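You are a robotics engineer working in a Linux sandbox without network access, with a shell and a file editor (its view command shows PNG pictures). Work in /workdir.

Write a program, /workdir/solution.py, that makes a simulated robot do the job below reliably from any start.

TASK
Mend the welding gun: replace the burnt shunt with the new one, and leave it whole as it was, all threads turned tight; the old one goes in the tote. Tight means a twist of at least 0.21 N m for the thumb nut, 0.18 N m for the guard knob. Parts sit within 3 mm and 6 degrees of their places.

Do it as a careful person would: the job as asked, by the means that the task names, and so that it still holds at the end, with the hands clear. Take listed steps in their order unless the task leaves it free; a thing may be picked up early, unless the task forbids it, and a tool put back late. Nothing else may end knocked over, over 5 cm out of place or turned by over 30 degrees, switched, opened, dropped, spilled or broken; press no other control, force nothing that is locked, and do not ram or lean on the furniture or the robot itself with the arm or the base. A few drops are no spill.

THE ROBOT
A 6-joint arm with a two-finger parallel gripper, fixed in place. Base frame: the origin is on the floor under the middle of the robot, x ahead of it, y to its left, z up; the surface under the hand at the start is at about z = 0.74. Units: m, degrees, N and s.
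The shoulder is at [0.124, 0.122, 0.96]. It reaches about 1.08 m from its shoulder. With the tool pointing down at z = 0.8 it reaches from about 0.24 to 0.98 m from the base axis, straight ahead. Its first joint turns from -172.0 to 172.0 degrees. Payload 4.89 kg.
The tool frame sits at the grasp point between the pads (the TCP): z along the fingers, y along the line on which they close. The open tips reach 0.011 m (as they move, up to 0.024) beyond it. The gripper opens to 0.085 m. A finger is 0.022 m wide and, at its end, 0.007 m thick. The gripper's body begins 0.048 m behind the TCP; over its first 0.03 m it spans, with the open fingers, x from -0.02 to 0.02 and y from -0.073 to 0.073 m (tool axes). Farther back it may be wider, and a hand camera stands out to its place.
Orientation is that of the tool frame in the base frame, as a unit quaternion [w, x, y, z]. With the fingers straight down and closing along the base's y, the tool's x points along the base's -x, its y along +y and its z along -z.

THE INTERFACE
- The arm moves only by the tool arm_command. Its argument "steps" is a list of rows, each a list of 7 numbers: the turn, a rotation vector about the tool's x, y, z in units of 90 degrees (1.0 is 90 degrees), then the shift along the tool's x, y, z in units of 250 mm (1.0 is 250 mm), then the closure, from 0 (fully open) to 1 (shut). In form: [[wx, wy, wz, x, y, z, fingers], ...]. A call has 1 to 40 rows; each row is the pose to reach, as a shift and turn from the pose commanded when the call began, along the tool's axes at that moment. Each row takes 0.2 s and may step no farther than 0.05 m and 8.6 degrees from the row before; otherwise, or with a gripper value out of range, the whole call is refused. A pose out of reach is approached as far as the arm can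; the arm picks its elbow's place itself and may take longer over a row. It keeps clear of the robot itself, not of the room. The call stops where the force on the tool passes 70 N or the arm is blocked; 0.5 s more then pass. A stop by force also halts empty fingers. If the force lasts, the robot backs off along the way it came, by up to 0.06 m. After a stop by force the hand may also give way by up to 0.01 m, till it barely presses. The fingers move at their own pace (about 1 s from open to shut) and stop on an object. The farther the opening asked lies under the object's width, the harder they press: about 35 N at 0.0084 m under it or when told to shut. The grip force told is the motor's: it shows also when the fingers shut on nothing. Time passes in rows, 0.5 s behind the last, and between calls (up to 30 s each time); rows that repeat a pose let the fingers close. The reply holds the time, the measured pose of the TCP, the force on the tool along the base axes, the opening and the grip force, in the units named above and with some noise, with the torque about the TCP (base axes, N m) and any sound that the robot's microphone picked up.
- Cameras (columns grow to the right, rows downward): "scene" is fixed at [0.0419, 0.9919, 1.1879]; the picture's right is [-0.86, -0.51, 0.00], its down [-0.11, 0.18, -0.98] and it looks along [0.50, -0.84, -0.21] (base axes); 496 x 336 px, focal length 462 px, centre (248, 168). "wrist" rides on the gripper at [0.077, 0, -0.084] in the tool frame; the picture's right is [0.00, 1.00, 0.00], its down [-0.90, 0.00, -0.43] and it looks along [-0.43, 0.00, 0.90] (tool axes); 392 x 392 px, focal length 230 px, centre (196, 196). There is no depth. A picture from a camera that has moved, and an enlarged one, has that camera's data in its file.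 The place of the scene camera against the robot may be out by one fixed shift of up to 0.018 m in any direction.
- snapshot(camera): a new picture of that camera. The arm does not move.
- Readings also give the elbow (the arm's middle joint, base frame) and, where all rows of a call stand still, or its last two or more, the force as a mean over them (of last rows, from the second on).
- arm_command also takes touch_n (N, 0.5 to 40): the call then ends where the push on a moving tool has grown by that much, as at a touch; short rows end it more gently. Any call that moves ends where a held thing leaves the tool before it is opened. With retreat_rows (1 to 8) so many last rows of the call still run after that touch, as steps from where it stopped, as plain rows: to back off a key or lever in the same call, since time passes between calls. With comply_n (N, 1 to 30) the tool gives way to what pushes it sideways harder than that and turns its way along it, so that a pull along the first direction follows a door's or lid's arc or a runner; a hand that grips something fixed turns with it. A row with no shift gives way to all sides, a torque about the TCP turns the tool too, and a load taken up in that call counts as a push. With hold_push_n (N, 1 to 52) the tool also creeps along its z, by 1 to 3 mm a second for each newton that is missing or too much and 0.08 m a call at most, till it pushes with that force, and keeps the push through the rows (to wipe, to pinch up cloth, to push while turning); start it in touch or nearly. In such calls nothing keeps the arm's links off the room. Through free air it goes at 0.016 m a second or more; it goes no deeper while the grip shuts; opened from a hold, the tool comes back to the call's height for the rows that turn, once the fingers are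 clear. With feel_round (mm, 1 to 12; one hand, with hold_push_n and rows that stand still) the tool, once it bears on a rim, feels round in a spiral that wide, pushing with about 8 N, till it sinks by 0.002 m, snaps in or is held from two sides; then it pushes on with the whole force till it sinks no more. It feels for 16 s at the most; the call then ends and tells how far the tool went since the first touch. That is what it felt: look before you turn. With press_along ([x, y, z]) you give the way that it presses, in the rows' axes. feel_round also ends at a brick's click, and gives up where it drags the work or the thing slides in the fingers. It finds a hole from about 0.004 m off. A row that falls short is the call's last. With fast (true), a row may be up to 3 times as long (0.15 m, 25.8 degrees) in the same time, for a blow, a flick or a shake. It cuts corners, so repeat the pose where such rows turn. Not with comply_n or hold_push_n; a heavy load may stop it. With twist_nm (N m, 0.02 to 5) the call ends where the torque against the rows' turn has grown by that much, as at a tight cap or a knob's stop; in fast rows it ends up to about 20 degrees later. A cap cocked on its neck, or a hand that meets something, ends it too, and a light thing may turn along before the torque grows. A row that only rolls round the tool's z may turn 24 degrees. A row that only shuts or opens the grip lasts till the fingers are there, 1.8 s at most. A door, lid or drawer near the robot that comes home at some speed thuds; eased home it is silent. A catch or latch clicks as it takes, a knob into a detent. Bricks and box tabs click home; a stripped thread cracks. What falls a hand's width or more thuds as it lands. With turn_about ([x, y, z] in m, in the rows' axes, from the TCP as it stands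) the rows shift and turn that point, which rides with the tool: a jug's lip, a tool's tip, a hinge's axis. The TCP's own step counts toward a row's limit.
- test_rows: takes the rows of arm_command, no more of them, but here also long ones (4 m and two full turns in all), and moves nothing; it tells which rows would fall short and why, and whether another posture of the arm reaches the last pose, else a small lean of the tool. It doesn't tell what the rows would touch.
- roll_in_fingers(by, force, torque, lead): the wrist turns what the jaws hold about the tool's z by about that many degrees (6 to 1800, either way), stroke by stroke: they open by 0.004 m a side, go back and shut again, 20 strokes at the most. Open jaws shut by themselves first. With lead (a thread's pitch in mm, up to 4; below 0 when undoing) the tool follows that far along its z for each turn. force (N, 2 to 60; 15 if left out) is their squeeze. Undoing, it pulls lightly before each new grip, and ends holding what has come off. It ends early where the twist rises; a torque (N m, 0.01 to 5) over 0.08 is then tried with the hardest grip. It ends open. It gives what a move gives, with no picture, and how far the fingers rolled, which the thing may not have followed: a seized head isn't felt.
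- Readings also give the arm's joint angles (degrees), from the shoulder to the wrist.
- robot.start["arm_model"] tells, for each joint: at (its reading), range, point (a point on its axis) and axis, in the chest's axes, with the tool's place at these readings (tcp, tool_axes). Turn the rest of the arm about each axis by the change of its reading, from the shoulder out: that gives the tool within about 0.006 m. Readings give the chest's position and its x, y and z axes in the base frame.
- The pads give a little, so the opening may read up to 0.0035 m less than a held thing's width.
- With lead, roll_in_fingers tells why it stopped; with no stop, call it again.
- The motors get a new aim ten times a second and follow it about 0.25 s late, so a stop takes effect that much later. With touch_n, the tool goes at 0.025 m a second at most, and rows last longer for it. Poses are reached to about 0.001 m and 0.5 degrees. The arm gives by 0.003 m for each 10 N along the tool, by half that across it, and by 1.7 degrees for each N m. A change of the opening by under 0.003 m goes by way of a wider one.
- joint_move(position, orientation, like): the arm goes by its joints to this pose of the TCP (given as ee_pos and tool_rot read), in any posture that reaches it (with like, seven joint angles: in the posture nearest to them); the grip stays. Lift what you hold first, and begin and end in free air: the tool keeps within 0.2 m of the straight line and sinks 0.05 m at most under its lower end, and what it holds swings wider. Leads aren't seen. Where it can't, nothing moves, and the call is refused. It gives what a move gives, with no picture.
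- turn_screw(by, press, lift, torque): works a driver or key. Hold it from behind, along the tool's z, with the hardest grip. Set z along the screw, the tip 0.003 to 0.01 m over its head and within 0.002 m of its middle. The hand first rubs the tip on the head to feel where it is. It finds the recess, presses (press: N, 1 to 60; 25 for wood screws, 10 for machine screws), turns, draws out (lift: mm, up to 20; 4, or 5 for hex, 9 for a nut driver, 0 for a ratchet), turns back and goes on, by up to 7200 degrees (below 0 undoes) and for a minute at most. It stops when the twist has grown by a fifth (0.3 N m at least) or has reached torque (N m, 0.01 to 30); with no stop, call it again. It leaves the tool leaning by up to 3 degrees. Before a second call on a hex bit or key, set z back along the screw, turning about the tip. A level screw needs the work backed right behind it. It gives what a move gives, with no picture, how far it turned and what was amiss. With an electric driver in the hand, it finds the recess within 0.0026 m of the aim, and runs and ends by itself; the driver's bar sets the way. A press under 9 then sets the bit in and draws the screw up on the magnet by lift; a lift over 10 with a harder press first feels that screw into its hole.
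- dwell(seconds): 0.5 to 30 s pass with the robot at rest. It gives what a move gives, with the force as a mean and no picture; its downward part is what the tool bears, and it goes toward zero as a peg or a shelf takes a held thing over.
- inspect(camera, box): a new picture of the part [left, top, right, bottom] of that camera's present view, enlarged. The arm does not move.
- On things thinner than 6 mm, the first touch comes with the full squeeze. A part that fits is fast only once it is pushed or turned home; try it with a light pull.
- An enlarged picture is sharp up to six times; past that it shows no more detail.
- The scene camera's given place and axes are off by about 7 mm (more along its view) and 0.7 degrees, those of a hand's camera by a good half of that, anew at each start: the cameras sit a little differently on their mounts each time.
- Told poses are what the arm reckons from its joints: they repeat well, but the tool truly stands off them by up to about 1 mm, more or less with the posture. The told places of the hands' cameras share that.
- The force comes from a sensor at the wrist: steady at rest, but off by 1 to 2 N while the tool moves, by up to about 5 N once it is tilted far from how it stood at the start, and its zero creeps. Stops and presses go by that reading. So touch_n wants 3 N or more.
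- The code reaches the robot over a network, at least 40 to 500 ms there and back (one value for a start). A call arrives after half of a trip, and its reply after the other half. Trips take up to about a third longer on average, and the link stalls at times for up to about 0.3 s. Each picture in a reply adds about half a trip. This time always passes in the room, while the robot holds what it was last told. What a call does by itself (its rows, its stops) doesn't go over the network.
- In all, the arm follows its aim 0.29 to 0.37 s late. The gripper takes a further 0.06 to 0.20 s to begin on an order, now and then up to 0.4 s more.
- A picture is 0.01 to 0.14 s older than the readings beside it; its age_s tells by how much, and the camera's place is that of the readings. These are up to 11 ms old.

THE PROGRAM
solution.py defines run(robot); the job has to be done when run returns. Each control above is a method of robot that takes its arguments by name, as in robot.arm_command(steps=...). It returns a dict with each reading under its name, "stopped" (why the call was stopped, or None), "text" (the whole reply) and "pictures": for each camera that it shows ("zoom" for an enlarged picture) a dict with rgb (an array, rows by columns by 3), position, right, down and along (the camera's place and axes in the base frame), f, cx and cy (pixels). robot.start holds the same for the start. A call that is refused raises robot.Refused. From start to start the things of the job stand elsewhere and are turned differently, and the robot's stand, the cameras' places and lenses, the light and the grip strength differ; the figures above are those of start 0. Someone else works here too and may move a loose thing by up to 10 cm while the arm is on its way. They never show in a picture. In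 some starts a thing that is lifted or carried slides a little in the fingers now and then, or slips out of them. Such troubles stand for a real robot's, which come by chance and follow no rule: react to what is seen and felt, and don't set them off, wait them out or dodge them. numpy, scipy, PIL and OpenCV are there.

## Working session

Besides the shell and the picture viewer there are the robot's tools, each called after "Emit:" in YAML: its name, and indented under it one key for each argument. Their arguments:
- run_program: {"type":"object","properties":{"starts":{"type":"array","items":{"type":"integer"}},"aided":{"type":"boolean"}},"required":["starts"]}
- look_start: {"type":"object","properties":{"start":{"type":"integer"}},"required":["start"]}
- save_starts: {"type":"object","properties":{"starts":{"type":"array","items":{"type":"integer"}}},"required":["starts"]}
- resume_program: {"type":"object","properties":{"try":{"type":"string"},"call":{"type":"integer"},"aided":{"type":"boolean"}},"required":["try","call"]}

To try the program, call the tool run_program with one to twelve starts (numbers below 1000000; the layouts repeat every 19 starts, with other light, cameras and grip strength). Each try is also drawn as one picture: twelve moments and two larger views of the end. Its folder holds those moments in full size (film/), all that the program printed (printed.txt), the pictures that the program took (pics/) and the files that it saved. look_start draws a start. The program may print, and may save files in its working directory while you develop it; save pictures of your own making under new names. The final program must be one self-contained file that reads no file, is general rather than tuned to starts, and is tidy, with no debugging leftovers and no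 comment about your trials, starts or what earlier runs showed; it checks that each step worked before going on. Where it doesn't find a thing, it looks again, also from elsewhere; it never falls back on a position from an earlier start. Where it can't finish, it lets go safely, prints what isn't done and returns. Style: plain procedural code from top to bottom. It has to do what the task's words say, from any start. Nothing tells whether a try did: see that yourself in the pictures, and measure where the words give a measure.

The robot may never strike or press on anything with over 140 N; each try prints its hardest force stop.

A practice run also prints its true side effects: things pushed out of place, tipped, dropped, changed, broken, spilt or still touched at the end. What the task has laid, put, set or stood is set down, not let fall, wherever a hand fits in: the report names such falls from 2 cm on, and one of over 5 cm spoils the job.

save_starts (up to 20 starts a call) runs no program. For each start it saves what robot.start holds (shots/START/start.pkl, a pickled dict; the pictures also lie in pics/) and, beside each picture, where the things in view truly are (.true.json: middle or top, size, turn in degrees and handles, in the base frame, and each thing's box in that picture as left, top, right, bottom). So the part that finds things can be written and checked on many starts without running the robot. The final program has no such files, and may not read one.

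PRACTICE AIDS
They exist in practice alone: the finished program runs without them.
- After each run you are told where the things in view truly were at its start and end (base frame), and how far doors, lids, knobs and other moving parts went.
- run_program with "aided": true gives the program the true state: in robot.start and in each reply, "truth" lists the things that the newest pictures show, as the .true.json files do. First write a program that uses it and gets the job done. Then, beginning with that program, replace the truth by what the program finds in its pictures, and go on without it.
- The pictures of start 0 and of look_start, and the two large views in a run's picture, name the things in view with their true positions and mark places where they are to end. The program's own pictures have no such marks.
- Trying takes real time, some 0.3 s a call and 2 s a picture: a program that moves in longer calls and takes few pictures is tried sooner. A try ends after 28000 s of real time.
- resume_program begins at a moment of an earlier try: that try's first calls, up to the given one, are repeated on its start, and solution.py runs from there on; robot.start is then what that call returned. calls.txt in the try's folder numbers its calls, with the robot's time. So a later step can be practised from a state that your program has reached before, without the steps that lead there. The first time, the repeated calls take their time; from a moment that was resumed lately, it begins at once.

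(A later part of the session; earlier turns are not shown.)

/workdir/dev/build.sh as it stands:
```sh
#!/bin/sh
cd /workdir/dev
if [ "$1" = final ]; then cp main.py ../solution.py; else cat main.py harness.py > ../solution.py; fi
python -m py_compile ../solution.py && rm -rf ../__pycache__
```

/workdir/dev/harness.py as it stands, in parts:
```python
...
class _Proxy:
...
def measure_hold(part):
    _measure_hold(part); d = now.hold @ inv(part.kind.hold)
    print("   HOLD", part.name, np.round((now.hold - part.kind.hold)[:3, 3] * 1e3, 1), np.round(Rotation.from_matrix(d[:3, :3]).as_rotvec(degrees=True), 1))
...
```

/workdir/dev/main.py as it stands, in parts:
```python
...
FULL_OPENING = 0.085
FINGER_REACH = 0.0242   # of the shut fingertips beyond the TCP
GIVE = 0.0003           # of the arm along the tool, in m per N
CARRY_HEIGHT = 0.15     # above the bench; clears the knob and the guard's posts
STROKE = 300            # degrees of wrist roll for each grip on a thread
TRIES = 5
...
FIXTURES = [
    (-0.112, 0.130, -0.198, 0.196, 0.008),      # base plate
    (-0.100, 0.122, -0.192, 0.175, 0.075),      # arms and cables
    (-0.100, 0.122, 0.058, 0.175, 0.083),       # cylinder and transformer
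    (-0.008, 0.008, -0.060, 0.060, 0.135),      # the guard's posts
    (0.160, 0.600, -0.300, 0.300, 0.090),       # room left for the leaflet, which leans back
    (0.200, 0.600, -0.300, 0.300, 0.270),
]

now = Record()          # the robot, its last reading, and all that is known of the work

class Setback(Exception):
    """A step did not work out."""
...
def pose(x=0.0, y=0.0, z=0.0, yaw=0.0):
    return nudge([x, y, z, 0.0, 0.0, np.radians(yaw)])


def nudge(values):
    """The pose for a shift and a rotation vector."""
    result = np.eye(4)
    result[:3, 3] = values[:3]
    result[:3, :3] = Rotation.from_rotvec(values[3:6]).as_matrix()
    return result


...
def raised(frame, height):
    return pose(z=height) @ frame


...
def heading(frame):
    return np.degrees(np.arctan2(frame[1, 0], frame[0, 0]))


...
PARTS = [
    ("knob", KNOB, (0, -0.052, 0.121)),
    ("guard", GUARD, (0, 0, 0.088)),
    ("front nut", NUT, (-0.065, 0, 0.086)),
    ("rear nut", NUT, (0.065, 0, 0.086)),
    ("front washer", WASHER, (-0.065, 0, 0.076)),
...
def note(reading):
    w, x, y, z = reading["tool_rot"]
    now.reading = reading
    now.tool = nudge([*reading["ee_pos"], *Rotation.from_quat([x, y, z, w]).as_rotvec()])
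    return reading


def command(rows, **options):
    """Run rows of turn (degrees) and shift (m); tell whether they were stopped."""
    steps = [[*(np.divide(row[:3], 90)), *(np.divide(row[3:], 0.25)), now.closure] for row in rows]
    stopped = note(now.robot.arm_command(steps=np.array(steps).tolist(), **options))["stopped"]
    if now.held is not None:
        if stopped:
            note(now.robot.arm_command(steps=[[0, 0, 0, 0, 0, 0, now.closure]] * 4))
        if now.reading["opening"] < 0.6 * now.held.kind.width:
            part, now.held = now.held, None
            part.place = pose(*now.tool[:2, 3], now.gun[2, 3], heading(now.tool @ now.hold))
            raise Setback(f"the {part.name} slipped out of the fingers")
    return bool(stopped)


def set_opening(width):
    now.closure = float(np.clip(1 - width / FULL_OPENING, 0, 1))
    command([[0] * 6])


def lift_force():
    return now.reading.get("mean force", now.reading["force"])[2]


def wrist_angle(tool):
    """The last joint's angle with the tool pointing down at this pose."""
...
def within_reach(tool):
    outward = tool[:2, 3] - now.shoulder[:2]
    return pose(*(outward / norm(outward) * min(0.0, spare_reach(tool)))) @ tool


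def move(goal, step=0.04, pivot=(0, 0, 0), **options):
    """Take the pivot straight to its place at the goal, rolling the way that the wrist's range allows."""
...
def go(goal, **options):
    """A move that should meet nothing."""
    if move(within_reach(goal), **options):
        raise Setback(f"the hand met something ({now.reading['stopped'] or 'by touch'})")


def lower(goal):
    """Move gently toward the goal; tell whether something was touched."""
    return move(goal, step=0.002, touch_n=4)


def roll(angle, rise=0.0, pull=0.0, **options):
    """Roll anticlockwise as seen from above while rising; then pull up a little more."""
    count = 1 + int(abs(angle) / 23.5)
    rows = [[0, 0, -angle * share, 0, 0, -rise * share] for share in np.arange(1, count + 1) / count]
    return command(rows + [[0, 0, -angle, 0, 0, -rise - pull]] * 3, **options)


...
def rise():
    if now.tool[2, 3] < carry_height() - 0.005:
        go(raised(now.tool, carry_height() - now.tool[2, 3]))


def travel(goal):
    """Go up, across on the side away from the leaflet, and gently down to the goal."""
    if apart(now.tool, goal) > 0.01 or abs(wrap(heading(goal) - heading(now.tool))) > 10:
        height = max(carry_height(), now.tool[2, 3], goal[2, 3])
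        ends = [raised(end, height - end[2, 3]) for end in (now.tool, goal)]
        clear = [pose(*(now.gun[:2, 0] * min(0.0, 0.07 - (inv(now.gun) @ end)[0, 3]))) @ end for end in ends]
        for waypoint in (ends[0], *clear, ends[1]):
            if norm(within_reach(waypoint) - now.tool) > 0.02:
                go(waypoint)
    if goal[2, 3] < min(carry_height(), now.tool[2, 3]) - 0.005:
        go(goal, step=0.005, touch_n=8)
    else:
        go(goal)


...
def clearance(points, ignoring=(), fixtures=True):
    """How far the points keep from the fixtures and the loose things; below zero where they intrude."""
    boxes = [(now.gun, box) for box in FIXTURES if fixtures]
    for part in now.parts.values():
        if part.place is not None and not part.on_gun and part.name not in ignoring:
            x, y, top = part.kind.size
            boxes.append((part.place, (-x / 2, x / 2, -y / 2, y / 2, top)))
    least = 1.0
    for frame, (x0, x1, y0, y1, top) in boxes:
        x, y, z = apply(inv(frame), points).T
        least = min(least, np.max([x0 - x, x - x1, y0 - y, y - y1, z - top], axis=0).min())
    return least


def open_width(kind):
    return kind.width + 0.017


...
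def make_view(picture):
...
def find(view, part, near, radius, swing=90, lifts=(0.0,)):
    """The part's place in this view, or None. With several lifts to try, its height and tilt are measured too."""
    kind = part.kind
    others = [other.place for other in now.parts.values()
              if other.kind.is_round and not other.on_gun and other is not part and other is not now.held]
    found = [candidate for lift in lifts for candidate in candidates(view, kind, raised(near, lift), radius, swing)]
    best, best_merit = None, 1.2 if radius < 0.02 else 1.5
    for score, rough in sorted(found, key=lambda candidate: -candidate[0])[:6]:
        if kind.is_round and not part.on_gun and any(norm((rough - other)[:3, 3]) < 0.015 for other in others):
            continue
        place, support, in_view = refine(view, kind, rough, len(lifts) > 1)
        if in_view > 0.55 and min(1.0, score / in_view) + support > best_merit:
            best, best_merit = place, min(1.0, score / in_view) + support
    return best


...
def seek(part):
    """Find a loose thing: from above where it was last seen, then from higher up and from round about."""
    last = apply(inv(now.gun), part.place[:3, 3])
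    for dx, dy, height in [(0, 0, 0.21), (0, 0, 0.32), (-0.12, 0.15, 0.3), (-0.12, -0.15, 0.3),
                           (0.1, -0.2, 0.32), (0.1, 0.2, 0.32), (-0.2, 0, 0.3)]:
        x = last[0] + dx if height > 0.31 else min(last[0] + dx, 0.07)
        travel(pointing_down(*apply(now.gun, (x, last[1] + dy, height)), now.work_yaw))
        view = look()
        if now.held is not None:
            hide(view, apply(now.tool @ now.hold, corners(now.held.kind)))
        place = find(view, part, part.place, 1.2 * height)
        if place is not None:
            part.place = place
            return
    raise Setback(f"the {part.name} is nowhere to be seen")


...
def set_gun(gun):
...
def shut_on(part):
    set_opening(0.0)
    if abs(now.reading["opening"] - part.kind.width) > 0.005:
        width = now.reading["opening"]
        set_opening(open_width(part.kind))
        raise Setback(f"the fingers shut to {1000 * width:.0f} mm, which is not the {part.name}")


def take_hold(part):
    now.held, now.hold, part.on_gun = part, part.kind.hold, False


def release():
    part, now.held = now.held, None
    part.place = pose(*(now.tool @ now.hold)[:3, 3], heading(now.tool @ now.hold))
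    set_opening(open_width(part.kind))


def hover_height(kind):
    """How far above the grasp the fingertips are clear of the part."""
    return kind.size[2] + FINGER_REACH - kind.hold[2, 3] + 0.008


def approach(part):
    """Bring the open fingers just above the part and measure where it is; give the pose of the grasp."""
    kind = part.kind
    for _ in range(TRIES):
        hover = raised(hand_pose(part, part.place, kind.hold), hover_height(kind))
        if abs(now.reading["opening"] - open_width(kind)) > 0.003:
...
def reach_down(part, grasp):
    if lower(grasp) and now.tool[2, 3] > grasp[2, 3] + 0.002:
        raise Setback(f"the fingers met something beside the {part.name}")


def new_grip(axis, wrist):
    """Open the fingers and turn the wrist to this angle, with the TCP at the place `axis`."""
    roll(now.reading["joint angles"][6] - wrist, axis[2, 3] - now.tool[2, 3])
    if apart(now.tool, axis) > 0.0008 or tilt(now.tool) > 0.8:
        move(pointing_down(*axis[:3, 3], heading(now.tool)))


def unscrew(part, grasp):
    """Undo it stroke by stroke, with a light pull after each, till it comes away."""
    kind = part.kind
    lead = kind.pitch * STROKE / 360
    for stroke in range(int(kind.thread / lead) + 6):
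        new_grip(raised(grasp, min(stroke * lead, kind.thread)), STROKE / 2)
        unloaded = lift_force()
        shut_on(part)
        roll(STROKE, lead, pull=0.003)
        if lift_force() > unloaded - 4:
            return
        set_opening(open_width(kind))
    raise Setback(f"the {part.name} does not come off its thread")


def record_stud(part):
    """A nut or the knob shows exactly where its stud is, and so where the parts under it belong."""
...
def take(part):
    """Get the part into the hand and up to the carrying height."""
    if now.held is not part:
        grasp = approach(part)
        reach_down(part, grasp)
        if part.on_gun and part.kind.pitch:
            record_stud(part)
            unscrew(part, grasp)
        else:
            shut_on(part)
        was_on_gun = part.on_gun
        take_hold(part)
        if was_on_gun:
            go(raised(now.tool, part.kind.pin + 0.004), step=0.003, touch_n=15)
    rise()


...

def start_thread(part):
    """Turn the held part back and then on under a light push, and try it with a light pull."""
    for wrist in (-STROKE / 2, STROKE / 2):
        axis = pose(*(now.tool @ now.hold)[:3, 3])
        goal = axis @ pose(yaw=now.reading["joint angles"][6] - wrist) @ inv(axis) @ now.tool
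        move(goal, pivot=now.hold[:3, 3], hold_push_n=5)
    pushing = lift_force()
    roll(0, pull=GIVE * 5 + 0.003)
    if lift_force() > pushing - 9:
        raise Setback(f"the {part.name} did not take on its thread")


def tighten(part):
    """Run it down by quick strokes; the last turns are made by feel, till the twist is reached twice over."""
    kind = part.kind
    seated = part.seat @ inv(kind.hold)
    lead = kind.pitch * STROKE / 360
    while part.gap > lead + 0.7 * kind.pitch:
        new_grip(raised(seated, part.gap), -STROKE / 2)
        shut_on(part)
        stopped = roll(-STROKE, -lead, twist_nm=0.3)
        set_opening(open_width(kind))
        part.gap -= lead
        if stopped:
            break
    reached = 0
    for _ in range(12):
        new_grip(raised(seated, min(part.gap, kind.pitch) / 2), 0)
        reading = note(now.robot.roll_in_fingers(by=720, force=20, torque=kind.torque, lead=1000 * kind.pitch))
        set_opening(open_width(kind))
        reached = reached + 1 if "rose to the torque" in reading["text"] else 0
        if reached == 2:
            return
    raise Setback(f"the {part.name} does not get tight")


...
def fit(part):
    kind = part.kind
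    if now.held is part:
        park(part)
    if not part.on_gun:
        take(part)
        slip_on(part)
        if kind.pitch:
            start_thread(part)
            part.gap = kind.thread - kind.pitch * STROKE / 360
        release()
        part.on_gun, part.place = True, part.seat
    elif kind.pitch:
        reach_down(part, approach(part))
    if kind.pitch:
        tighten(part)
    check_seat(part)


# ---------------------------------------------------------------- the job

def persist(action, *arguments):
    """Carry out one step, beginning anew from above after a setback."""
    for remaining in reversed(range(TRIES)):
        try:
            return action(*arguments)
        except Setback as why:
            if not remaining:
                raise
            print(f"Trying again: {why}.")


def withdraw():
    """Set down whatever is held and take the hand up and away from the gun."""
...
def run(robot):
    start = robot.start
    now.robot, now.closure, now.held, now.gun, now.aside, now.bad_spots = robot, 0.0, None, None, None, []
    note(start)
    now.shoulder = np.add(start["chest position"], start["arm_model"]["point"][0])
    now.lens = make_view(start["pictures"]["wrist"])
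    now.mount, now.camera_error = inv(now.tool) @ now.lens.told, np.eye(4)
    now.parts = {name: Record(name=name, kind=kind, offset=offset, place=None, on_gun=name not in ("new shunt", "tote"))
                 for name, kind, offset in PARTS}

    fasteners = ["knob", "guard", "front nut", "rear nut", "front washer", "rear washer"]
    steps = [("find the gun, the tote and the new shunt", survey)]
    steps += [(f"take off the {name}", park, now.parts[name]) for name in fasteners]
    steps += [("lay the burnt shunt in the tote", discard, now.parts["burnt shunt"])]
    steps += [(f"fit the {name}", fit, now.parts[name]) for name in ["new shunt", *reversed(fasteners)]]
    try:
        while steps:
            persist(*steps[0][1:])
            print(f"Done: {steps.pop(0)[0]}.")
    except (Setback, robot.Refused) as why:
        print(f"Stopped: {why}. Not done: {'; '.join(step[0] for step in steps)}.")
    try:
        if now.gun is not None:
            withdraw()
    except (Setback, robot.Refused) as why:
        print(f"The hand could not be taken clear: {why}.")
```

```bash
cd /workdir/dev && python - <<'EOF'
import re
s = open('main.py').read()

def rep(old, new, count=1):
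    global s
    assert s.count(old) >= 1, old
    assert count != 1 or s.count(old) == 1, (s.count(old), old)
    s = s.replace(old, new)

rep('''    (0.200, 0.600, -0.300, 0.300, 0.270),
]
''', '''    (0.200, 0.600, -0.300, 0.300, 0.270),
]
ROBOT_BODY = (-0.23, 0.23, -0.23, 0.23, 0.9)    # likewise, in the base frame
''')
rep('''    boxes = [(now.gun, box) for box in FIXTURES if fixtures]
''', '''    boxes = [(now.gun, box) for box in FIXTURES if fixtures] + [(np.eye(4), ROBOT_BODY)]
''')
rep('''GIVE = 0.0003           # of the arm along the tool, in m per N
''', '')
rep('''def roll(angle, rise=0.0, pull=0.0, **options):
    """Roll anticlockwise as seen from above while rising; then pull up a little more."""
    count = 1 + int(abs(angle) / 23.5)
    rows = [[0, 0, -angle * share, 0, 0, -rise * share] for share in np.arange(1, count + 1) / count]
    return command(rows + [[0, 0, -angle, 0, 0, -rise - pull]] * 3, **options)
''', '''def roll(angle, climb, **options):
    """Roll anticlockwise as seen from above while climbing."""
    count = 1 + int(abs(angle) / 23.5)
    rows = [[0, 0, -angle * share, 0, 0, -climb * share] for share in np.arange(1, count + 1) / count]
    return command(rows + rows[-1:], **options)
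''')
rep('''        go(goal, step=0.005, touch_n=8)
    else:
        go(goal)
''', '''        go(goal, step=0.005, touch_n=8)
    elif norm(within_reach(goal) - now.tool) > 0.003:
        go(goal)
''')
rep('''def take_hold(part):
    now.held, now.hold, part.on_gun = part, part.kind.hold, False


''', '''def take_hold(part):
    now.held, now.hold, part.on_gun = part, part.kind.hold, False


def comes_free(part):
    """Try to lift the held part off its stud; where it is fast, ease back and let go."""
    start = now.tool
    if not move(raised(start, part.kind.pin + 0.004), step=0.002, touch_n=6 if part.kind.pitch else 15):
        return True
    move(start)
    leave_on_gun(part)
    return False


def leave_on_gun(part):
    release()
    part.on_gun, part.place = True, raised(part.seat, part.gap)


''')
rep('''def unscrew(part, grasp):
    """Undo it stroke by stroke, with a light pull after each, till it comes away."""
    kind = part.kind
    lead = kind.pitch * STROKE / 360
    for stroke in range(int(kind.thread / lead) + 6):
        new_grip(raised(grasp, min(stroke * lead, kind.thread)), STROKE / 2)
        unloaded = lift_force()
        shut_on(part)
        roll(STROKE, lead, pull=0.003)
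        if lift_force() > unloaded - 4:
            return
        set_opening(open_width(kind))
    raise Setback(f"the {part.name} does not come off its thread")
''', '''def stroke(part, direction):
    """One turn of the wrist on a thread, upward (1) or downward (-1); tell whether the twist stopped it."""
    kind = part.kind
    lead = direction * kind.pitch * STROKE / 360
    new_grip(raised(part.seat @ inv(kind.hold), part.gap), direction * STROKE / 2)
    shut_on(part)
    part.gap = min(part.gap + lead, kind.thread)
    part.place = raised(part.seat, part.gap)
    return roll(direction * STROKE, lead, twist_nm=0.3 if direction < 0 else 2.0)


def unscrew(part):
    """Undo it stroke by stroke; near the thread's end, try after each whether it comes away."""
    kind = part.kind
    for _ in range(15):
        stroke(part, 1)
        if part.gap < kind.thread - kind.pitch / 2:
            set_opening(open_width(kind))
            continue
        take_hold(part)
        if comes_free(part):
            return
    raise Setback(f"the {part.name} does not come off its thread")
''')
rep('''        grasp = approach(part)
        reach_down(part, grasp)
        if part.on_gun and part.kind.pitch:
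            record_stud(part)
            unscrew(part, grasp)
        else:
            shut_on(part)
        was_on_gun = part.on_gun
        take_hold(part)
        if was_on_gun:
            go(raised(now.tool, part.kind.pin + 0.004), step=0.003, touch_n=15)
    rise()
''', '''        reach_down(part, approach(part))
        on_gun = part.on_gun
        if on_gun and part.kind.pitch:
            record_stud(part)
            unscrew(part)
        else:
            shut_on(part)
            take_hold(part)
            if on_gun and not comes_free(part):
                raise Setback(f"the {part.name} sticks on its studs")
    rise()
''')
rep('''    pushing = lift_force()
    roll(0, pull=GIVE * 5 + 0.003)
    if lift_force() > pushing - 9:
        raise Setback(f"the {part.name} did not take on its thread")
''', '''    part.gap = part.kind.thread - part.kind.pitch * STROKE / 360
    if comes_free(part):
        raise Setback(f"the {part.name} did not take on its thread")
''')
rep('''    seated = part.seat @ inv(kind.hold)
    lead = kind.pitch * STROKE / 360
    while part.gap > lead + 0.7 * kind.pitch:
        new_grip(raised(seated, part.gap), -STROKE / 2)
        shut_on(part)
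        stopped = roll(-STROKE, -lead, twist_nm=0.3)
        set_opening(open_width(kind))
        part.gap -= lead
        if stopped:
            break
''', '''    seated = part.seat @ inv(kind.hold)
    while part.gap > 1.5 * kind.pitch:
        stopped = stroke(part, -1)
        set_opening(open_width(kind))
        if stopped:
            break
''')
rep('''        if reached == 2:
            return
''', '''        if reached == 2:
            part.gap = 0.0
            return
''')
rep('''            start_thread(part)
            part.gap = kind.thread - kind.pitch * STROKE / 360
        release()
        part.on_gun, part.place = True, part.seat
''', '''            start_thread(part)
        else:
            leave_on_gun(part)
''')
rep('''def lift_force():
    return now.reading.get("mean force", now.reading["force"])[2]


''', '')
rep('''    now.parts = {name: Record(name=name, kind=kind, offset=offset, place=None, on_gun=name not in ("new shunt", "tote"))
''', '''    now.parts = {name: Record(name=name, kind=kind, offset=offset, place=None, gap=0.0, lost=False,
                              on_gun=name not in ("new shunt", "tote"))
''')
rep('''            part.place = pose(*now.tool[:2, 3], now.gun[2, 3], heading(now.tool @ now.hold))
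''', '''            part.place, part.lost = pose(*now.tool[:2, 3], now.gun[2, 3], heading(now.tool @ now.hold)), True
''')
rep('''    kind = part.kind
    for _ in range(TRIES):
        hover = raised(''', '''    kind = part.kind
    if part.lost:
        seek(part)
    for _ in range(TRIES):
        hover = raised(''')
rep('''            part.place = place
            return
    raise Setback(f"the {part.name} is nowhere to be seen")
''', '''            part.place, part.lost = place, False
            return
    raise Setback(f"the {part.name} is nowhere to be seen")
''')
rep('''            print(f"Trying again: {why}.")
''', '''            print(f"Trying again: {why}.")
            if now.gun is not None:
                rise()
''')
open('main.py', 'w').write(s)
EOF
./build.sh
```

```text
(no output)
```

Emit:
run_program:
  starts: [0]
  aided: true

```text
start 0: the program ran to its end; ended at 765 s after 308 calls; force stops 0; side effects: none; picture: runs/016_start0/film.png
truly, at the start (base frame, m): new shunt middle [0.738, 0.238, 0.761], turned 24.0 degrees; pressure washer middle [0.545, 0.0, 0.821], turned -90.0 degrees; shunt guard middle [0.61, 0.0, 0.844], turned -90.0 degrees; guard knob middle [0.61, -0.052, 0.872], turned -90.0 degrees; burnt shunt middle [0.61, 0.0, 0.831], turned -90.0 degrees; tote top [0.665, -0.395, 0.744], turned -85.0 degrees
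truly, at the end (base frame, m): new shunt middle [0.738, 0.238, 0.761], turned 24.0 degrees; pressure washer middle [0.42, -0.24, 0.745], turned -86.0 degrees; pressure washer middle [0.642, -0.093, 0.755], turned -35.0 degrees; shunt guard middle [0.52, 0.321, 0.756], turned -90.0 degrees; thumb nut middle [0.42, -0.119, 0.749], turned 14.0 degrees; thumb nut middle [0.421, 0.121, 0.749], turned 13.0 degrees; guard knob middle [0.422, 0.001, 0.751], turned 21.0 degrees; burnt shunt middle [0.61, 0.0, 0.831], turned -90.0 degrees; tote top [0.665, -0.395, 0.744], turned -85.0 degrees
, 0.4, -9.9], -55.0, 180)
   #292 t727 arm_7  p[0.6453, -0.0924, 0.9505] h179.9 tl0.4 j7 -21.9 F[-0.13, -0.34, 0.87] Tz-0.01 o0.048 
   @49 rear washer OK r0.252 free=False score0.97 sup1.00 vis1.00 merit1.97 next1.00 at[0.6447, -0.0923, 0.7401] h180.0 tl0.0 err([2.7, 0.7, -9.9], -55.0, 180)
   #294 t735 arm_36 {'touch_n': 8} p[0.6457, -0.0928, 0.7826] h179.9 tl0.3 j7 -22.1 F[0.39, -0.66, 0.92] Tz0.02 o0.048 
   @50 rear washer NONE r0.012 free=False score0.55 sup0.25 vis1.00 merit0.80 next1.00 at[0.6486, -0.0915, 0.7401] h180.0 tl0.0 err([6.6, 1.5, -9.9], -55.0, 180)
   #296 t737 arm_7  p[0.6442, -0.0918, 0.9499] h179.9 tl0.3 j7 -21.9 F[-0.29, -0.63, 0.81] Tz-0.01 o0.048 
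   @51 rear washer OK r0.252 free=False score0.97 sup1.00 vis1.00 merit1.97 next1.02 at[0.6449, -0.0925, 0.7401] h180.0 tl0.0 err([2.9, 0.5, -9.9], -55.0, 180)
   #298 t746 arm_36 {'touch_n': 8} p[0.6451, -0.0932, 0.7827] h179.9 tl0.3 j7 -22.0 F[0.32, -0.62, 0.95] Tz0.01 o0.048 
   @52 rear washer NONE r0.012 free=False score0.57 sup0.25 vis1.00 merit0.82 next1.00 at[0.6483, -0.0912, 0.7401] h180.0 tl0.0 err([6.3, 1.8, -9.9], -55.0, 180)
   #300 t748 arm_7  p[0.645, -0.0932, 0.9503] h179.9 tl0.1 j7 -22.1 F[-0.26, 0.04, 0.72] Tz-0.03 o0.048 
   @53 rear washer OK r0.252 free=False score0.97 sup1.00 vis1.00 merit1.97 next1.15 at[0.6449, -0.0923, 0.7401] h180.0 tl0.0 err([2.9, 0.7, -9.9], -55.0, 180)
   #302 t757 arm_36 {'touch_n': 8} p[0.6451, -0.0925, 0.7824] h179.9 tl0.1 j7 -22.0 F[0.19, -0.31, 0.8] Tz0.01 o0.048 
   @54 rear washer NONE r0.012 free=False score0.56 sup0.18 vis1.00 merit0.74 next1.00 at[0.6488, -0.0927, 0.7401] h180.0 tl0.0 err([6.8, 0.3, -9.9], -55.0, 180)
   #304 t759 arm_7  p[0.6447, -0.0925, 0.9493] h179.9 tl0.1 j7 -22.0 F[-0.41, -0.32, 1.05] Tz-0.03 o0.048 
   @55 rear washer OK r0.252 free=False score0.97 sup1.00 vis1.00 merit1.97 next0.97 at[0.6449, -0.0926, 0.7401] h180.0 tl0.0 err([2.9, 0.4, -9.9], -55.0, 180)
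Stopped: the rear washer does not stay in one place. Not done: take off the rear washer; lay the burnt shunt in the tote; fit the new shunt; fit the rear washer; fit the front washer; fit the rear nut; fit the front nut; fit the guard; fit the knob.
   #306 t761 arm_5  p[0.6448, -0.0927, 1.0405] h179.9 tl0.1 j7 -22.1 F[-0.26, -0.39, 0.76] Tz-0.01 o0.048 
   #307 t763 arm_6  p[0.5598, 0.0004, 1.0401] h179.9 tl0.1 j7 -15.5 F[-0.14, -0.32, 0.55] Tz0.0 o0.048 
   #308 t765 arm_3  p[0.5608, 0.0007, 1.04] h179.9 tl0.1 j7 -15.4 F[-0.11, -0.39, 0.74] Tz0.0 o0.048
```

```bash
cd /workdir; grep -n -v "^   #" runs/016_start0/printed.txt | cut -c1-200 | head -50; grep -n "take off the rear nut" runs/016_start0/printed.txt; awk '/Done: take off the rear nut/{f=1} f' runs/016_start0/printed.txt | head -50 | cut -c1-260
```

```text
2:   @0 guard OK r0.300 free=False score0.84 sup0.85 vis1.00 merit1.69 next1.06 at[0.611, -0.0049, 0.828] h-0.4 tl0.0 err([1.0, -4.9, 0.0], -0.4, 0)
23:   CAL [ 6.4  1.4 -0.5] [ 0.27 -0.13 -0.3 ] gun [6.104e-01 6.000e-04 7.401e-01] -0.04 ([0.4, 0.6, 0.1], -0.0, 0)
24:   @5 tote OK r0.550 free=False score0.91 sup0.84 vis0.91 merit1.84 next1.32 at[0.6639, -0.3922, 0.7401] h-84.4 tl0.0 err([-1.1, 2.8, 0.1], 0.6, None)
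25:   @6 tote NONE r0.550 free=False score0.53 sup0.58 vis1.00 merit1.11 next1.12 at[0.5808, 0.0766, 0.7401] h-89.4 tl0.0 err([-84.2, 471.6, 0.1], -4.4, None)
26:   @5 new shunt NONE r0.550 free=False score0.59 sup0.36 vis1.00 merit0.95 next1.16 at[0.6282, -0.1751, 0.7401] h1.5 tl0.0 err([-109.8, -413.1, 0.1], 67.5, 0)
27:   @6 new shunt OK r0.550 free=False score0.89 sup0.79 vis1.00 merit1.69 next1.23 at[0.7393, 0.2391, 0.7401] h-66.2 tl0.0 err([1.3, 1.1, 0.1], -0.2, 0)
28:Done: find the gun, the tote and the new shunt.
32:   @7 knob OK r0.012 free=False score0.86 sup0.85 vis1.00 merit1.71 next0.90 at[0.6107, -0.0516, 0.8611] h180.0 tl0.0 err([0.7, 0.4, 0.1], -0.0, 0)
78:Done: take off the knob.
82:   @8 guard OK r0.012 free=False score0.86 sup1.00 vis0.90 merit1.95 next0.00 at[0.6108, 0.0004, 0.8281] h180.0 tl0.0 err([0.8, 0.4, 0.1], -0.0, 0)
94:Done: take off the guard.
98:   @9 front nut OK r0.012 free=False score0.95 sup0.96 vis1.00 merit1.91 next0.82 at[0.5452, 0.0005, 0.8261] h180.0 tl0.0 err([0.2, 0.5, 0.1], -0.0, 0)
142:Done: take off the front nut.
145:   @10 rear nut OK r0.012 free=False score0.94 sup0.94 vis1.00 merit1.88 next0.82 at[0.6752, 0.0007, 0.8261] h180.0 tl0.0 err([0.2, 0.7, 0.1], -0.0, 0)
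188:Done: take off the rear nut.
191:   @11 front washer OK r0.012 free=False score0.88 sup0.97 vis1.00 merit1.86 next1.04 at[0.5455, 0.0008, 0.8161] h180.0 tl0.0 err([0.5, 0.8, 0.1], -0.0, 0)
200:Trying again: the front washer slipped out of the fingers.
203:   @12 front washer OK r0.252 free=False score0.88 sup1.00 vis1.00 merit1.88 next1.12 at[0.42, -0.2383, 0.7401] h179.9 tl0.0 err([1.0, 0.7, 0.1], -4.1, 0)
206:   @13 front washer OK r0.012 free=False score0.83 sup0.81 vis1.00 merit1.64 next1.00 at[0.4199, -0.2382, 0.7401] h179.9 tl0.0 err([0.9, 0.8, 0.1], -4.1, 0)
216:Done: take off the front washer.
219:   @14 rear washer OK r0.012 free=False score0.88 sup0.95 vis1.00 merit1.83 next0.87 at[0.6755, 0.0007, 0.8161] h180.0 tl0.0 err([0.5, 0.7, 0.1], -0.0, 0)
227:Trying again: the rear washer slipped out of the fingers.
229:   @15 rear washer OK r0.252 free=False score0.82 sup0.69 vis1.00 merit1.51 next0.96 at[0.6471, -0.0882, 0.7401] h180.0 tl0.0 err([5.1, 4.8, -9.9], -55.0, 180)
233:   @16 rear washer NONE r0.012 free=False score0.55 sup0.20 vis1.00 merit0.76 next1.00 at[0.6489, -0.093, 0.7401] h180.0 tl0.0 err([6.9, -0.0, -9.9], -55.0, 180)
235:   @17 rear washer OK r0.252 free=False score0.96 sup1.00 vis1.00 merit1.96 next1.01 at[0.6448, -0.0925, 0.7401] h180.0 tl0.0 err([2.8, 0.5, -9.9], -55.0, 180)
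237:   @18 rear washer NONE r0.012 free=False score0.56 sup0.27 vis1.00 merit0.83 next1.00 at[0.6488, -0.0914, 0.7401] h180.0 tl0.0 err([6.8, 1.6, -9.9], -55.0, 180)
239:   @19 rear washer OK r0.252 free=False score0.98 sup1.00 vis1.00 merit1.98 next0.99 at[0.6449, -0.0923, 0.7401] h180.0 tl0.0 err([2.9, 0.7, -9.9], -55.0, 180)
241:   @20 rear washer NONE r0.012 free=False score0.57 sup0.19 vis1.00 merit0.75 next1.00 at[0.6491, -0.0924, 0.7401] h180.0 tl0.0 err([7.1, 0.6, -9.9], -55.0, 180)
243:   @21 rear washer OK r0.252 free=False score0.98 sup1.00 vis1.00 merit1.98 next0.99 at[0.6449, -0.0924, 0.7401] h180.0 tl0.0 err([2.9, 0.6, -9.9], -55.0, 180)
245:   @22 rear washer NONE r0.012 free=False score0.56 sup0.24 vis1.00 merit0.80 next1.00 at[0.6483, -0.0914, 0.7401] h180.0 tl0.0 err([6.3, 1.6, -9.9], -55.0, 180)
247:   @23 rear washer OK r0.252 free=False score0.97 sup1.00 vis1.00 merit1.97 next1.23 at[0.6451, -0.0926, 0.7401] h180.0 tl0.0 err([3.1, 0.4, -9.9], -55.0, 180)
249:   @24 rear washer NONE r0.012 free=False score0.56 sup0.19 vis1.00 merit0.76 next1.00 at[0.6491, -0.0923, 0.7401] h180.0 tl0.0 err([7.1, 0.7, -9.9], -55.0, 180)
251:   @25 rear washer OK r0.252 free=False score0.97 sup1.00 vis1.00 merit1.97 next1.01 at[0.6451, -0.0922, 0.7401] h180.0 tl0.0 err([3.1, 0.8, -9.9], -55.0, 180)
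252:Trying again: the rear washer does not stay in one place.
254:   @26 rear washer NONE r0.012 free=False score0.56 sup0.27 vis1.00 merit0.83 next1.00 at[0.6482, -0.0915, 0.7401] h180.0 tl0.0 err([6.2, 1.5, -9.9], -55.0, 180)
256:   @27 rear washer OK r0.252 free=False score0.97 sup1.00 vis1.00 merit1.97 next0.98 at[0.6451, -0.0923, 0.7401] h180.0 tl0.0 err([3.1, 0.7, -9.9], -55.0, 180)
258:   @28 rear washer NONE r0.012 free=False score0.56 sup0.19 vis1.00 merit0.76 next1.00 at[0.6493, -0.0924, 0.7401] h180.0 tl0.0 err([7.3, 0.6, -9.9], -55.0, 180)
260:   @29 rear washer OK r0.252 free=False score0.98 sup1.00 vis1.00 merit1.98 next0.93 at[0.645, -0.0923, 0.7401] h180.0 tl0.0 err([3.0, 0.7, -9.9], -55.0, 180)
262:   @30 rear washer NONE r0.012 free=False score0.56 sup0.19 vis1.00 merit0.75 next1.00 at[0.6493, -0.0925, 0.7401] h180.0 tl0.0 err([7.3, 0.5, -9.9], -55.0, 180)
264:   @31 rear washer OK r0.252 free=False score0.97 sup1.00 vis1.00 merit1.97 next1.10 at[0.6449, -0.0925, 0.7401] h180.0 tl0.0 err([2.9, 0.5, -9.9], -55.0, 180)
266:   @32 rear washer NONE r0.012 free=False score0.56 sup0.18 vis1.00 merit0.74 next1.00 at[0.6487, -0.0927, 0.7401] h180.0 tl0.0 err([6.7, 0.3, -9.9], -55.0, 180)
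268:   @33 rear washer OK r0.252 free=False score0.97 sup1.00 vis1.00 merit1.97 next0.87 at[0.645, -0.0926, 0.7401] h180.0 tl0.0 err([3.0, 0.4, -9.9], -55.0, 180)
270:   @34 rear washer NONE r0.012 free=False score0.56 sup0.22 vis1.00 merit0.79 next1.00 at[0.649, -0.0925, 0.7401] h180.0 tl0.0 err([7.0, 0.5, -9.9], -55.0, 180)
272:   @35 rear washer OK r0.252 free=False score0.97 sup1.00 vis1.00 merit1.97 next0.96 at[0.6449, -0.0926, 0.7401] h180.0 tl0.0 err([2.9, 0.4, -9.9], -55.0, 180)
273:Trying again: the rear washer does not stay in one place.
275:   @36 rear washer NONE r0.012 free=False score0.57 sup0.25 vis1.00 merit0.82 next1.00 at[0.6486, -0.0915, 0.7401] h180.0 tl0.0 err([6.6, 1.5, -9.9], -55.0, 180)
277:   @37 rear washer OK r0.252 free=False score0.97 sup1.00 vis1.00 merit1.97 next0.99 at[0.6449, -0.0926, 0.7401] h180.0 tl0.0 err([2.9, 0.4, -9.9], -55.0, 180)
279:   @38 rear washer NONE r0.012 free=False score0.56 sup0.24 vis1.00 merit0.81 next1.00 at[0.6487, -0.0914, 0.7401] h180.0 tl0.0 err([6.7, 1.6, -9.9], -55.0, 180)
281:   @39 rear washer OK r0.252 free=False score0.97 sup1.00 vis1.00 merit1.97 next1.06 at[0.6449, -0.0924, 0.7401] h180.0 tl0.0 err([2.9, 0.6, -9.9], -55.0, 180)
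283:   @40 rear washer NONE r0.012 free=False score0.58 sup0.26 vis1.00 merit0.83 next1.00 at[0.6487, -0.0912, 0.7401] h180.0 tl0.0 err([6.7, 1.8, -9.9], -55.0, 180)
188:Done: take off the rear nut.
Done: take off the rear nut.
   #186 t456 arm_7  p[0.5462, 0.0005, 0.9139] h179.8 tl0.2 j7 -15.9 F[-0.05, -0.27, 0.66] Tz0.0 o0.0468 
   #187 t460 arm_14 {'touch_n': 8} p[0.5452, 0.0004, 0.8587] h-179.7 tl0.4 j7 -16.4 F[-0.32, -0.06, 0.62] Tz0.02 o0.0468 
   @11 front washer OK r0.012 free=False score0.88 sup0.97 vis1.00 merit1.86 next1.04 at[0.5455, 0.0008, 0.8161] h180.0 tl0.0 err([0.5, 0.8, 0.1], -0.0, 0)
   #189 t461 arm_3  p[0.5456, 0.0009, 0.8579] h179.9 tl0.4 j7 -15.6 F[-0.3, -0.07, 0.82] Tz0.0 o0.0468 
   #190 t464 arm_11 {'touch_n': 4} p[0.5457, 0.001, 0.842] h179.9 tl0.3 j7 -15.9 F[-0.05, 0.17, 1.03] Tz0.0 o0.0468 
   #191 t466 arm_1  p[0.5457, 0.0006, 0.8421] h179.9 tl0.2 j7 -15.9 F[-0.09, -1.11, 1.18] Tz0.0 o0.0309 
   #192 t470 arm_16 {'touch_n': 15} p[0.5457, 0.0007, 0.8675] h179.9 tl0.3 j7 -16.0 F[-0.1, 0.25, 0.05] Tz0.0 o0.0309 
   #193 t471 arm_4  p[0.5455, 0.0015, 0.9156] h179.9 tl0.3 j7 -15.9 F[-0.75, 0.19, 0.16] Tz-0.01 o0.0309 
   #194 t474 arm_9  p[0.4203, -0.24, 0.9163] h179.9 tl0.2 j7 -51.6 F[-0.51, -0.34, 0.17] Tz0.0 o0.0309 
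   #195 t478 arm_29 {'touch_n': 8} p[0.4205, -0.2399, 0.8602] h179.9 tl0.2 j7 -51.6 F[-0.3, 0.1, 0.1] Tz-0.02 o0.0 heard: thud | stopped in row 14: the held thing left the tool; the commanded pose is now the measured one
   #196 t479 arm_4  p[0.4204, -0.2398, 0.8599] h179.9 tl0.2 j7 -51.6 F[-0.25, 0.21, 0.3] Tz-0.02 o0.0 
Trying again: the front washer slipped out of the fingers.
   #197 t481 arm_4  p[0.4201, -0.2394, 0.9141] h179.9 tl0.2 j7 -51.6 F[-0.34, 0.46, 0.86] Tz-0.02 o0.0 
   #198 t482 arm_3  p[0.4203, -0.2397, 0.9499] h179.9 tl0.2 j7 -51.6 F[-0.39, 0.3, 0.66] Tz-0.03 o0.0 
   @12 front washer OK r0.252 free=False score0.88 sup1.00 vis1.00 merit1.88 next1.12 at[0.42, -0.2383, 0.7401] h179.9 tl0.0 err([1.0, 0.7, 0.1], -4.1, 0)
   #200 t484 arm_1  p[0.4203, -0.2397, 0.9499] h179.9 tl0.2 j7 -51.6 F[-0.11, 0.07, 0.15] Tz-0.03 o0.0477 
   #201 t492 arm_36 {'touch_n': 8} p[0.4199, -0.238, 0.7825] h179.9 tl0.4 j7 -51.6 F[-0.1, 0.29, 0.59] Tz0.01 o0.0477 
   @13 front washer OK r0.012 free=False score0.83 sup0.81 vis1.00 merit1.64 next1.00 at[0.4199, -0.2382, 0.7401] h179.9 tl0.0 err([0.9, 0.8, 0.1], -4.1, 0)
   #203 t494 arm_3  p[0.4199, -0.2379, 0.7826] h179.9 tl0.2 j7 -51.5 F[-0.1, 0.14, 0.72] Tz0.02 o0.0477 
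   #204 t497 arm_11 {'touch_n': 4} p[0.4197, -0.2387, 0.7658] h179.9 tl0.1 j7 -51.6 F[0.17, -0.27, 0.68] Tz0.0 o0.0477 
   #205 t498 arm_1  p[0.4197, -0.2387, 0.7659] h179.9 tl0.2 j7 -51.6 F[0.16, -0.02, 0.78] Tz0.0 o0.0309 
   #206 t500 arm_6  p[0.4198, -0.2388, 0.915] h179.9 tl0.1 j7 -51.6 F[-0.47, 0.43, 0.4] Tz0.0 o0.0309 
   #207 t507 arm_28 {'touch_n': 8} p[0.4205, -0.2393, 0.7862] h179.9 tl0.2 j7 -51.6 F[0.0, 0.17, 0.31] Tz0.02 o0.0309 
   #208 t510 arm_17 {'touch_n': 4} p[0.4204, -0.2397, 0.7661] h179.9 tl0.4 j7 -51.3 F[-0.3, 0.1, 1.3] Tz0.01 o0.0309 stopped in row 13: TOUCH
   #209 t512 arm_4  p[0.4204, -0.2397, 0.7661] h179.9 tl0.5 j7 -51.3 F[-0.18, 0.04, 1.11] Tz0.01 o0.0309 
   #210 t514 arm_1  p[0.4204, -0.2397, 0.7661] h179.9 tl0.5 j7 -51.3 F[-0.06, -0.18, 1.03] Tz0.01 o0.048 
   #211 t516 arm_6  p[0.4198, -0.2399, 0.9142] h179.9 tl0.5 j7 -51.4 F[-0.42, 0.34, 0.82] Tz-0.03 o0.048 
Done: take off the front washer.
   #212 t519 arm_11  p[0.6748, 0.0008, 0.9158] h179.9 tl0.4 j7 -12.6 F[0.3, 0.61, 0.6] Tz-0.02 o0.048 
   #213 t522 arm_14 {'touch_n': 8} p[0.675, 0.0009, 0.8583] h-179.7 tl0.1 j7 -12.9 F[-0.15, 0.24, 0.67] Tz0.02 o0.048 
   @14 rear washer OK r0.012 free=False score0.88 sup0.95 vis1.00 merit1.83 next0.87 at[0.6755, 0.0007, 0.8161] h180.0 tl0.0 err([0.5, 0.7, 0.1], -0.0, 0)
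   #215 t524 arm_3  p[0.6756, 0.0, 0.8583] h179.9 tl0.1 j7 -12.5 F[-0.08, 0.25, 0.62] Tz0.01 o0.048 
   #216 t527 arm_11 {'touch_n': 4} p[0.675, 0.0009, 0.842] h179.9 tl0.1 j7 -12.4 F[-0.13, -0.03, 0.89] Tz0.0 o0.048 
   #217 t528 arm_1  p[0.6751, 0.0008, 0.8412] h179.9 tl0.1 j7 -12.4 F[-0.13, -0.91, 0.85] Tz0.01 o0.0309 
   #218 t532 arm_16 {'touch_n': 15} p[0.6755, 0.0007, 0.8678] h179.9 tl0.1 j7 -12.4 F[-0.15, -0.25, 0.11] Tz-0.02 o0.0309 
   #219 t534 arm_4  p[0.6757, 0.0007, 0.9155] h179.9 tl0.1 j7 -12.4 F[-0.42, -0.06, -0.07] Tz-0.01 o0.0309 
   #220 t537 arm_11  p[0.5603, -0.2222, 0.9159] h179.9 tl0.3 j7 -38.1 F[-0.7, -1.3, 0.1] Tz-0.01 o0.0 heard: thud | stopped in row 9: the held thing left the tool; the commanded pose is now the measured one
   #221 t538 arm_4  p[0.5611, -0.22, 0.9159] h180.0 tl0.4 j7 -38.0 F[-0.27, -0.22, 0.66] Tz-0.01 o0.0 
Trying again: the rear washer slipped out of the fingers.
   #222 t540 arm_3  p[0.561, -0.2202, 0.9505] h180.0 tl0.3 j7 -37.7 F[-0.56, -0.09, 0.84] Tz-0.01 o0.0 
   @15 rear washer OK r0.252 free=False score0.82 sup0.69 vis1.00 merit1.51 next0.96 at[0.6471, -0.0882, 0.7401] h180.0 tl0.0 err([5.1, 4.8, -9.9], -55.0, 180)
   #224 t542 arm_1  p[0.561, -0.2202, 0.9504] h180.0 tl0.3 j7 -37.7 F[-0.31, -0.08, 0.49] Tz-0.01 o0.048 
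   #225 t544 arm_6  p[0.6472, -0.0879, 0.9511] h180.0 tl0.3 j7 -21.6 F[0.19, 0.13, 0.6] Tz-0.02 o0.048 
   #226 t552 arm_36 {'touch_n': 8} p[0.647, -0.0883, 0.782] h179.9 tl0.3 j7 -21.6 F[-0.22, -0.59, 1.01] Tz0.01 o0.048 
   @16 rear washer NONE r0.012 free=False score0.55 sup0.20 vis1.00 merit0.76 next1.00 at[0.6489, -0.093, 0.7401] h180.0 tl0.0 err([6.9, -0.0, -9.9], -55.0, 180)
   #228 t554 arm_7  p[0.648, -0.0881, 0.95] h179.9 tl0.3 j7 -21.4 F[-0.38, -0.11, 0.8] Tz-0.03 o0.048 
   @17 rear washer OK r0.252 free=False score0.96 sup1.00 vis1.00 merit1.96 next1.01 at[0.6448, -0.0925, 0.7401] h180.0 tl0.0 err([2.8, 0.5, -9.9], -55.0, 180)
   #230 t563 arm_36 {'touch_n': 8} p[0.645, -0.0922, 0.7826] h179.9 tl0.3 j7 -21.9 F[-0.09, -0.31, 0.63] Tz0.01 o0.048 
   @18 rear washer NONE r0.012 free=False score0.56 sup0.27 vis1.00 merit0.83 next1.00 at[0.6488, -0.0914, 0.7401] h180.0 tl0.0 err([6.8, 1.6, -9.9], -55.0, 180)
```

View /workdir/runs/016_start0/film.png

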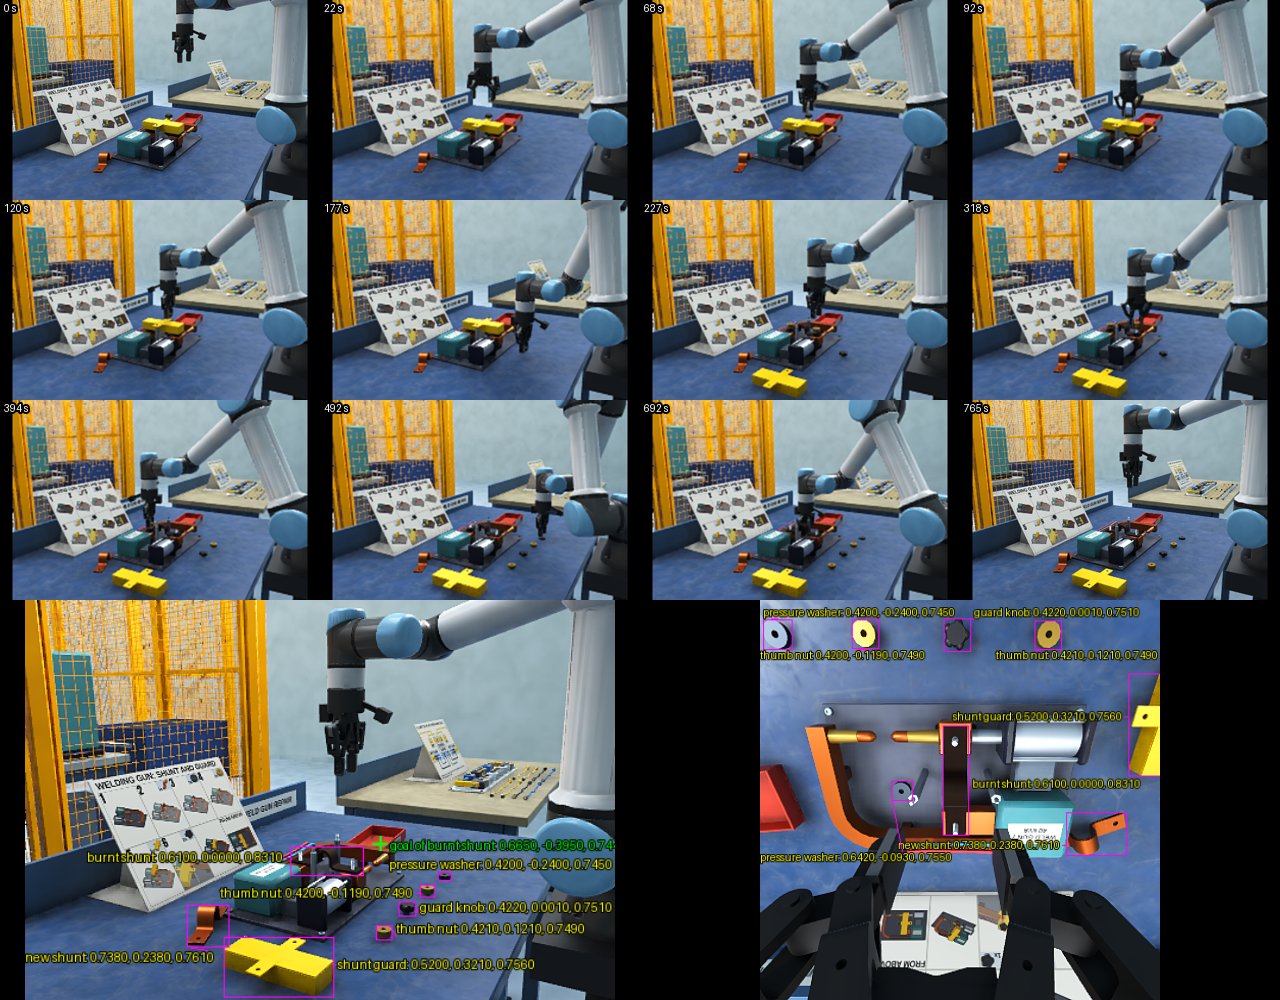

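```bash
cd /workdir/dev && cat > resume.py <<'EOF'


def _setup(robot, gun, error):
    """State as after the survey, for resumed experiments."""
    robot = _Proxy(robot)
    start = robot.start
    now.robot, now.closure, now.held, now.gun, now.aside, now.bad_spots = robot, 0.0, None, None, None, []
    note(start)
    now.closure = 1 - start["opening"] / FULL_OPENING
    now.shoulder = np.array([0.124, 0.122, 0.96])
    now.lens = make_view(robot.snapshot(camera="wrist")["pictures"]["wrist"])
    now.mount = np.eye(4)
    now.mount[:3, :3] = Rotation.from_matrix(np.column_stack([[0, 1, 0], [-0.903, 0, -0.43], [-0.43, 0, 0.903]])).as_matrix()
    now.mount = inv(now.tool) @ now.lens.told
    now.camera_error = nudge([*np.array(error[:3]) / 1000, *np.radians(error[3:])])
    now.parts = {name: Record(name=name, kind=kind, offset=offset, place=None, gap=0.0, lost=False,
                              on_gun=name not in ("new shunt", "tote")) for name, kind, offset in PARTS}
    set_gun(pose(*gun))


def _loose(name, x, y, yaw=180, z=0.7401):
    part = now.parts[name]
    part.place, part.on_gun = pose(x, y, z, yaw), False
    return part
EOF
cat > exp1.py <<'EOF'

def run(robot):
    _setup(robot, (0.6104, 0.0006, 0.7401, -0.04), [6.4, 1.4, -0.5, 0.27, -0.13, -0.3])
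    _loose("new shunt", 0.739, 0.239, -66); _loose("tote", 0.664, -0.392, -84.4); _loose("guard", 0.52, 0.321)
    _loose("knob", 0.422, 0); _loose("front nut", 0.42, -0.119); _loose("rear nut", 0.421, 0.121)
    w = _loose("front washer", 0.4204, -0.2397)
    try:
        for depth, width in [(0.0255, 0.0), (0.024, 0.0), (0.0255, 0.027), (0.0265, 0.0)]:
            print("=== depth", depth, "width", width)
            try:
                grasp = approach(w)
                lower(raised(grasp, depth - 0.0255))
                set_opening(width)
                print("grip", now.reading["grip_force"])
                take_hold(w)
                go(raised(now.tool, 0.012), step=0.004)
                for k in range(5):
                    measure_hold(w)
                    print([t for t in now.robot.truth if "washer" in t["name"] and t["centre"][0] < 0.5] if k in (0, 4) else "")
                    command([[0] * 6] * 20)
                lower(raised(now.tool, -0.02))
                release()
                w.place[2, 3] = 0.7401
                go(raised(now.tool, 0.02))
            except Setback as why:
                print("SETBACK", why)
                now.held = None; w.lost = False
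                set_opening(0.048)
                go(raised(now.tool, 0.02))
    finally:
        _pk.dump(_LOG, open("log.pkl", "wb"))
EOF
cat main.py harness.py resume.py exp1.py > ../solution.py; sed -n 205,214p ../runs/016_start0/calls.txt | cut -c1-150
```

```text
205 498.5 s arm_command
206 500.5 s arm_command
207 507.4 s arm_command
208 510.5 s arm_command
209 512.0 s arm_command
210 513.7 s arm_command
211 515.7 s arm_command
212 518.6 s arm_command
213 522.2 s arm_command
214 522.4 s inspect
```

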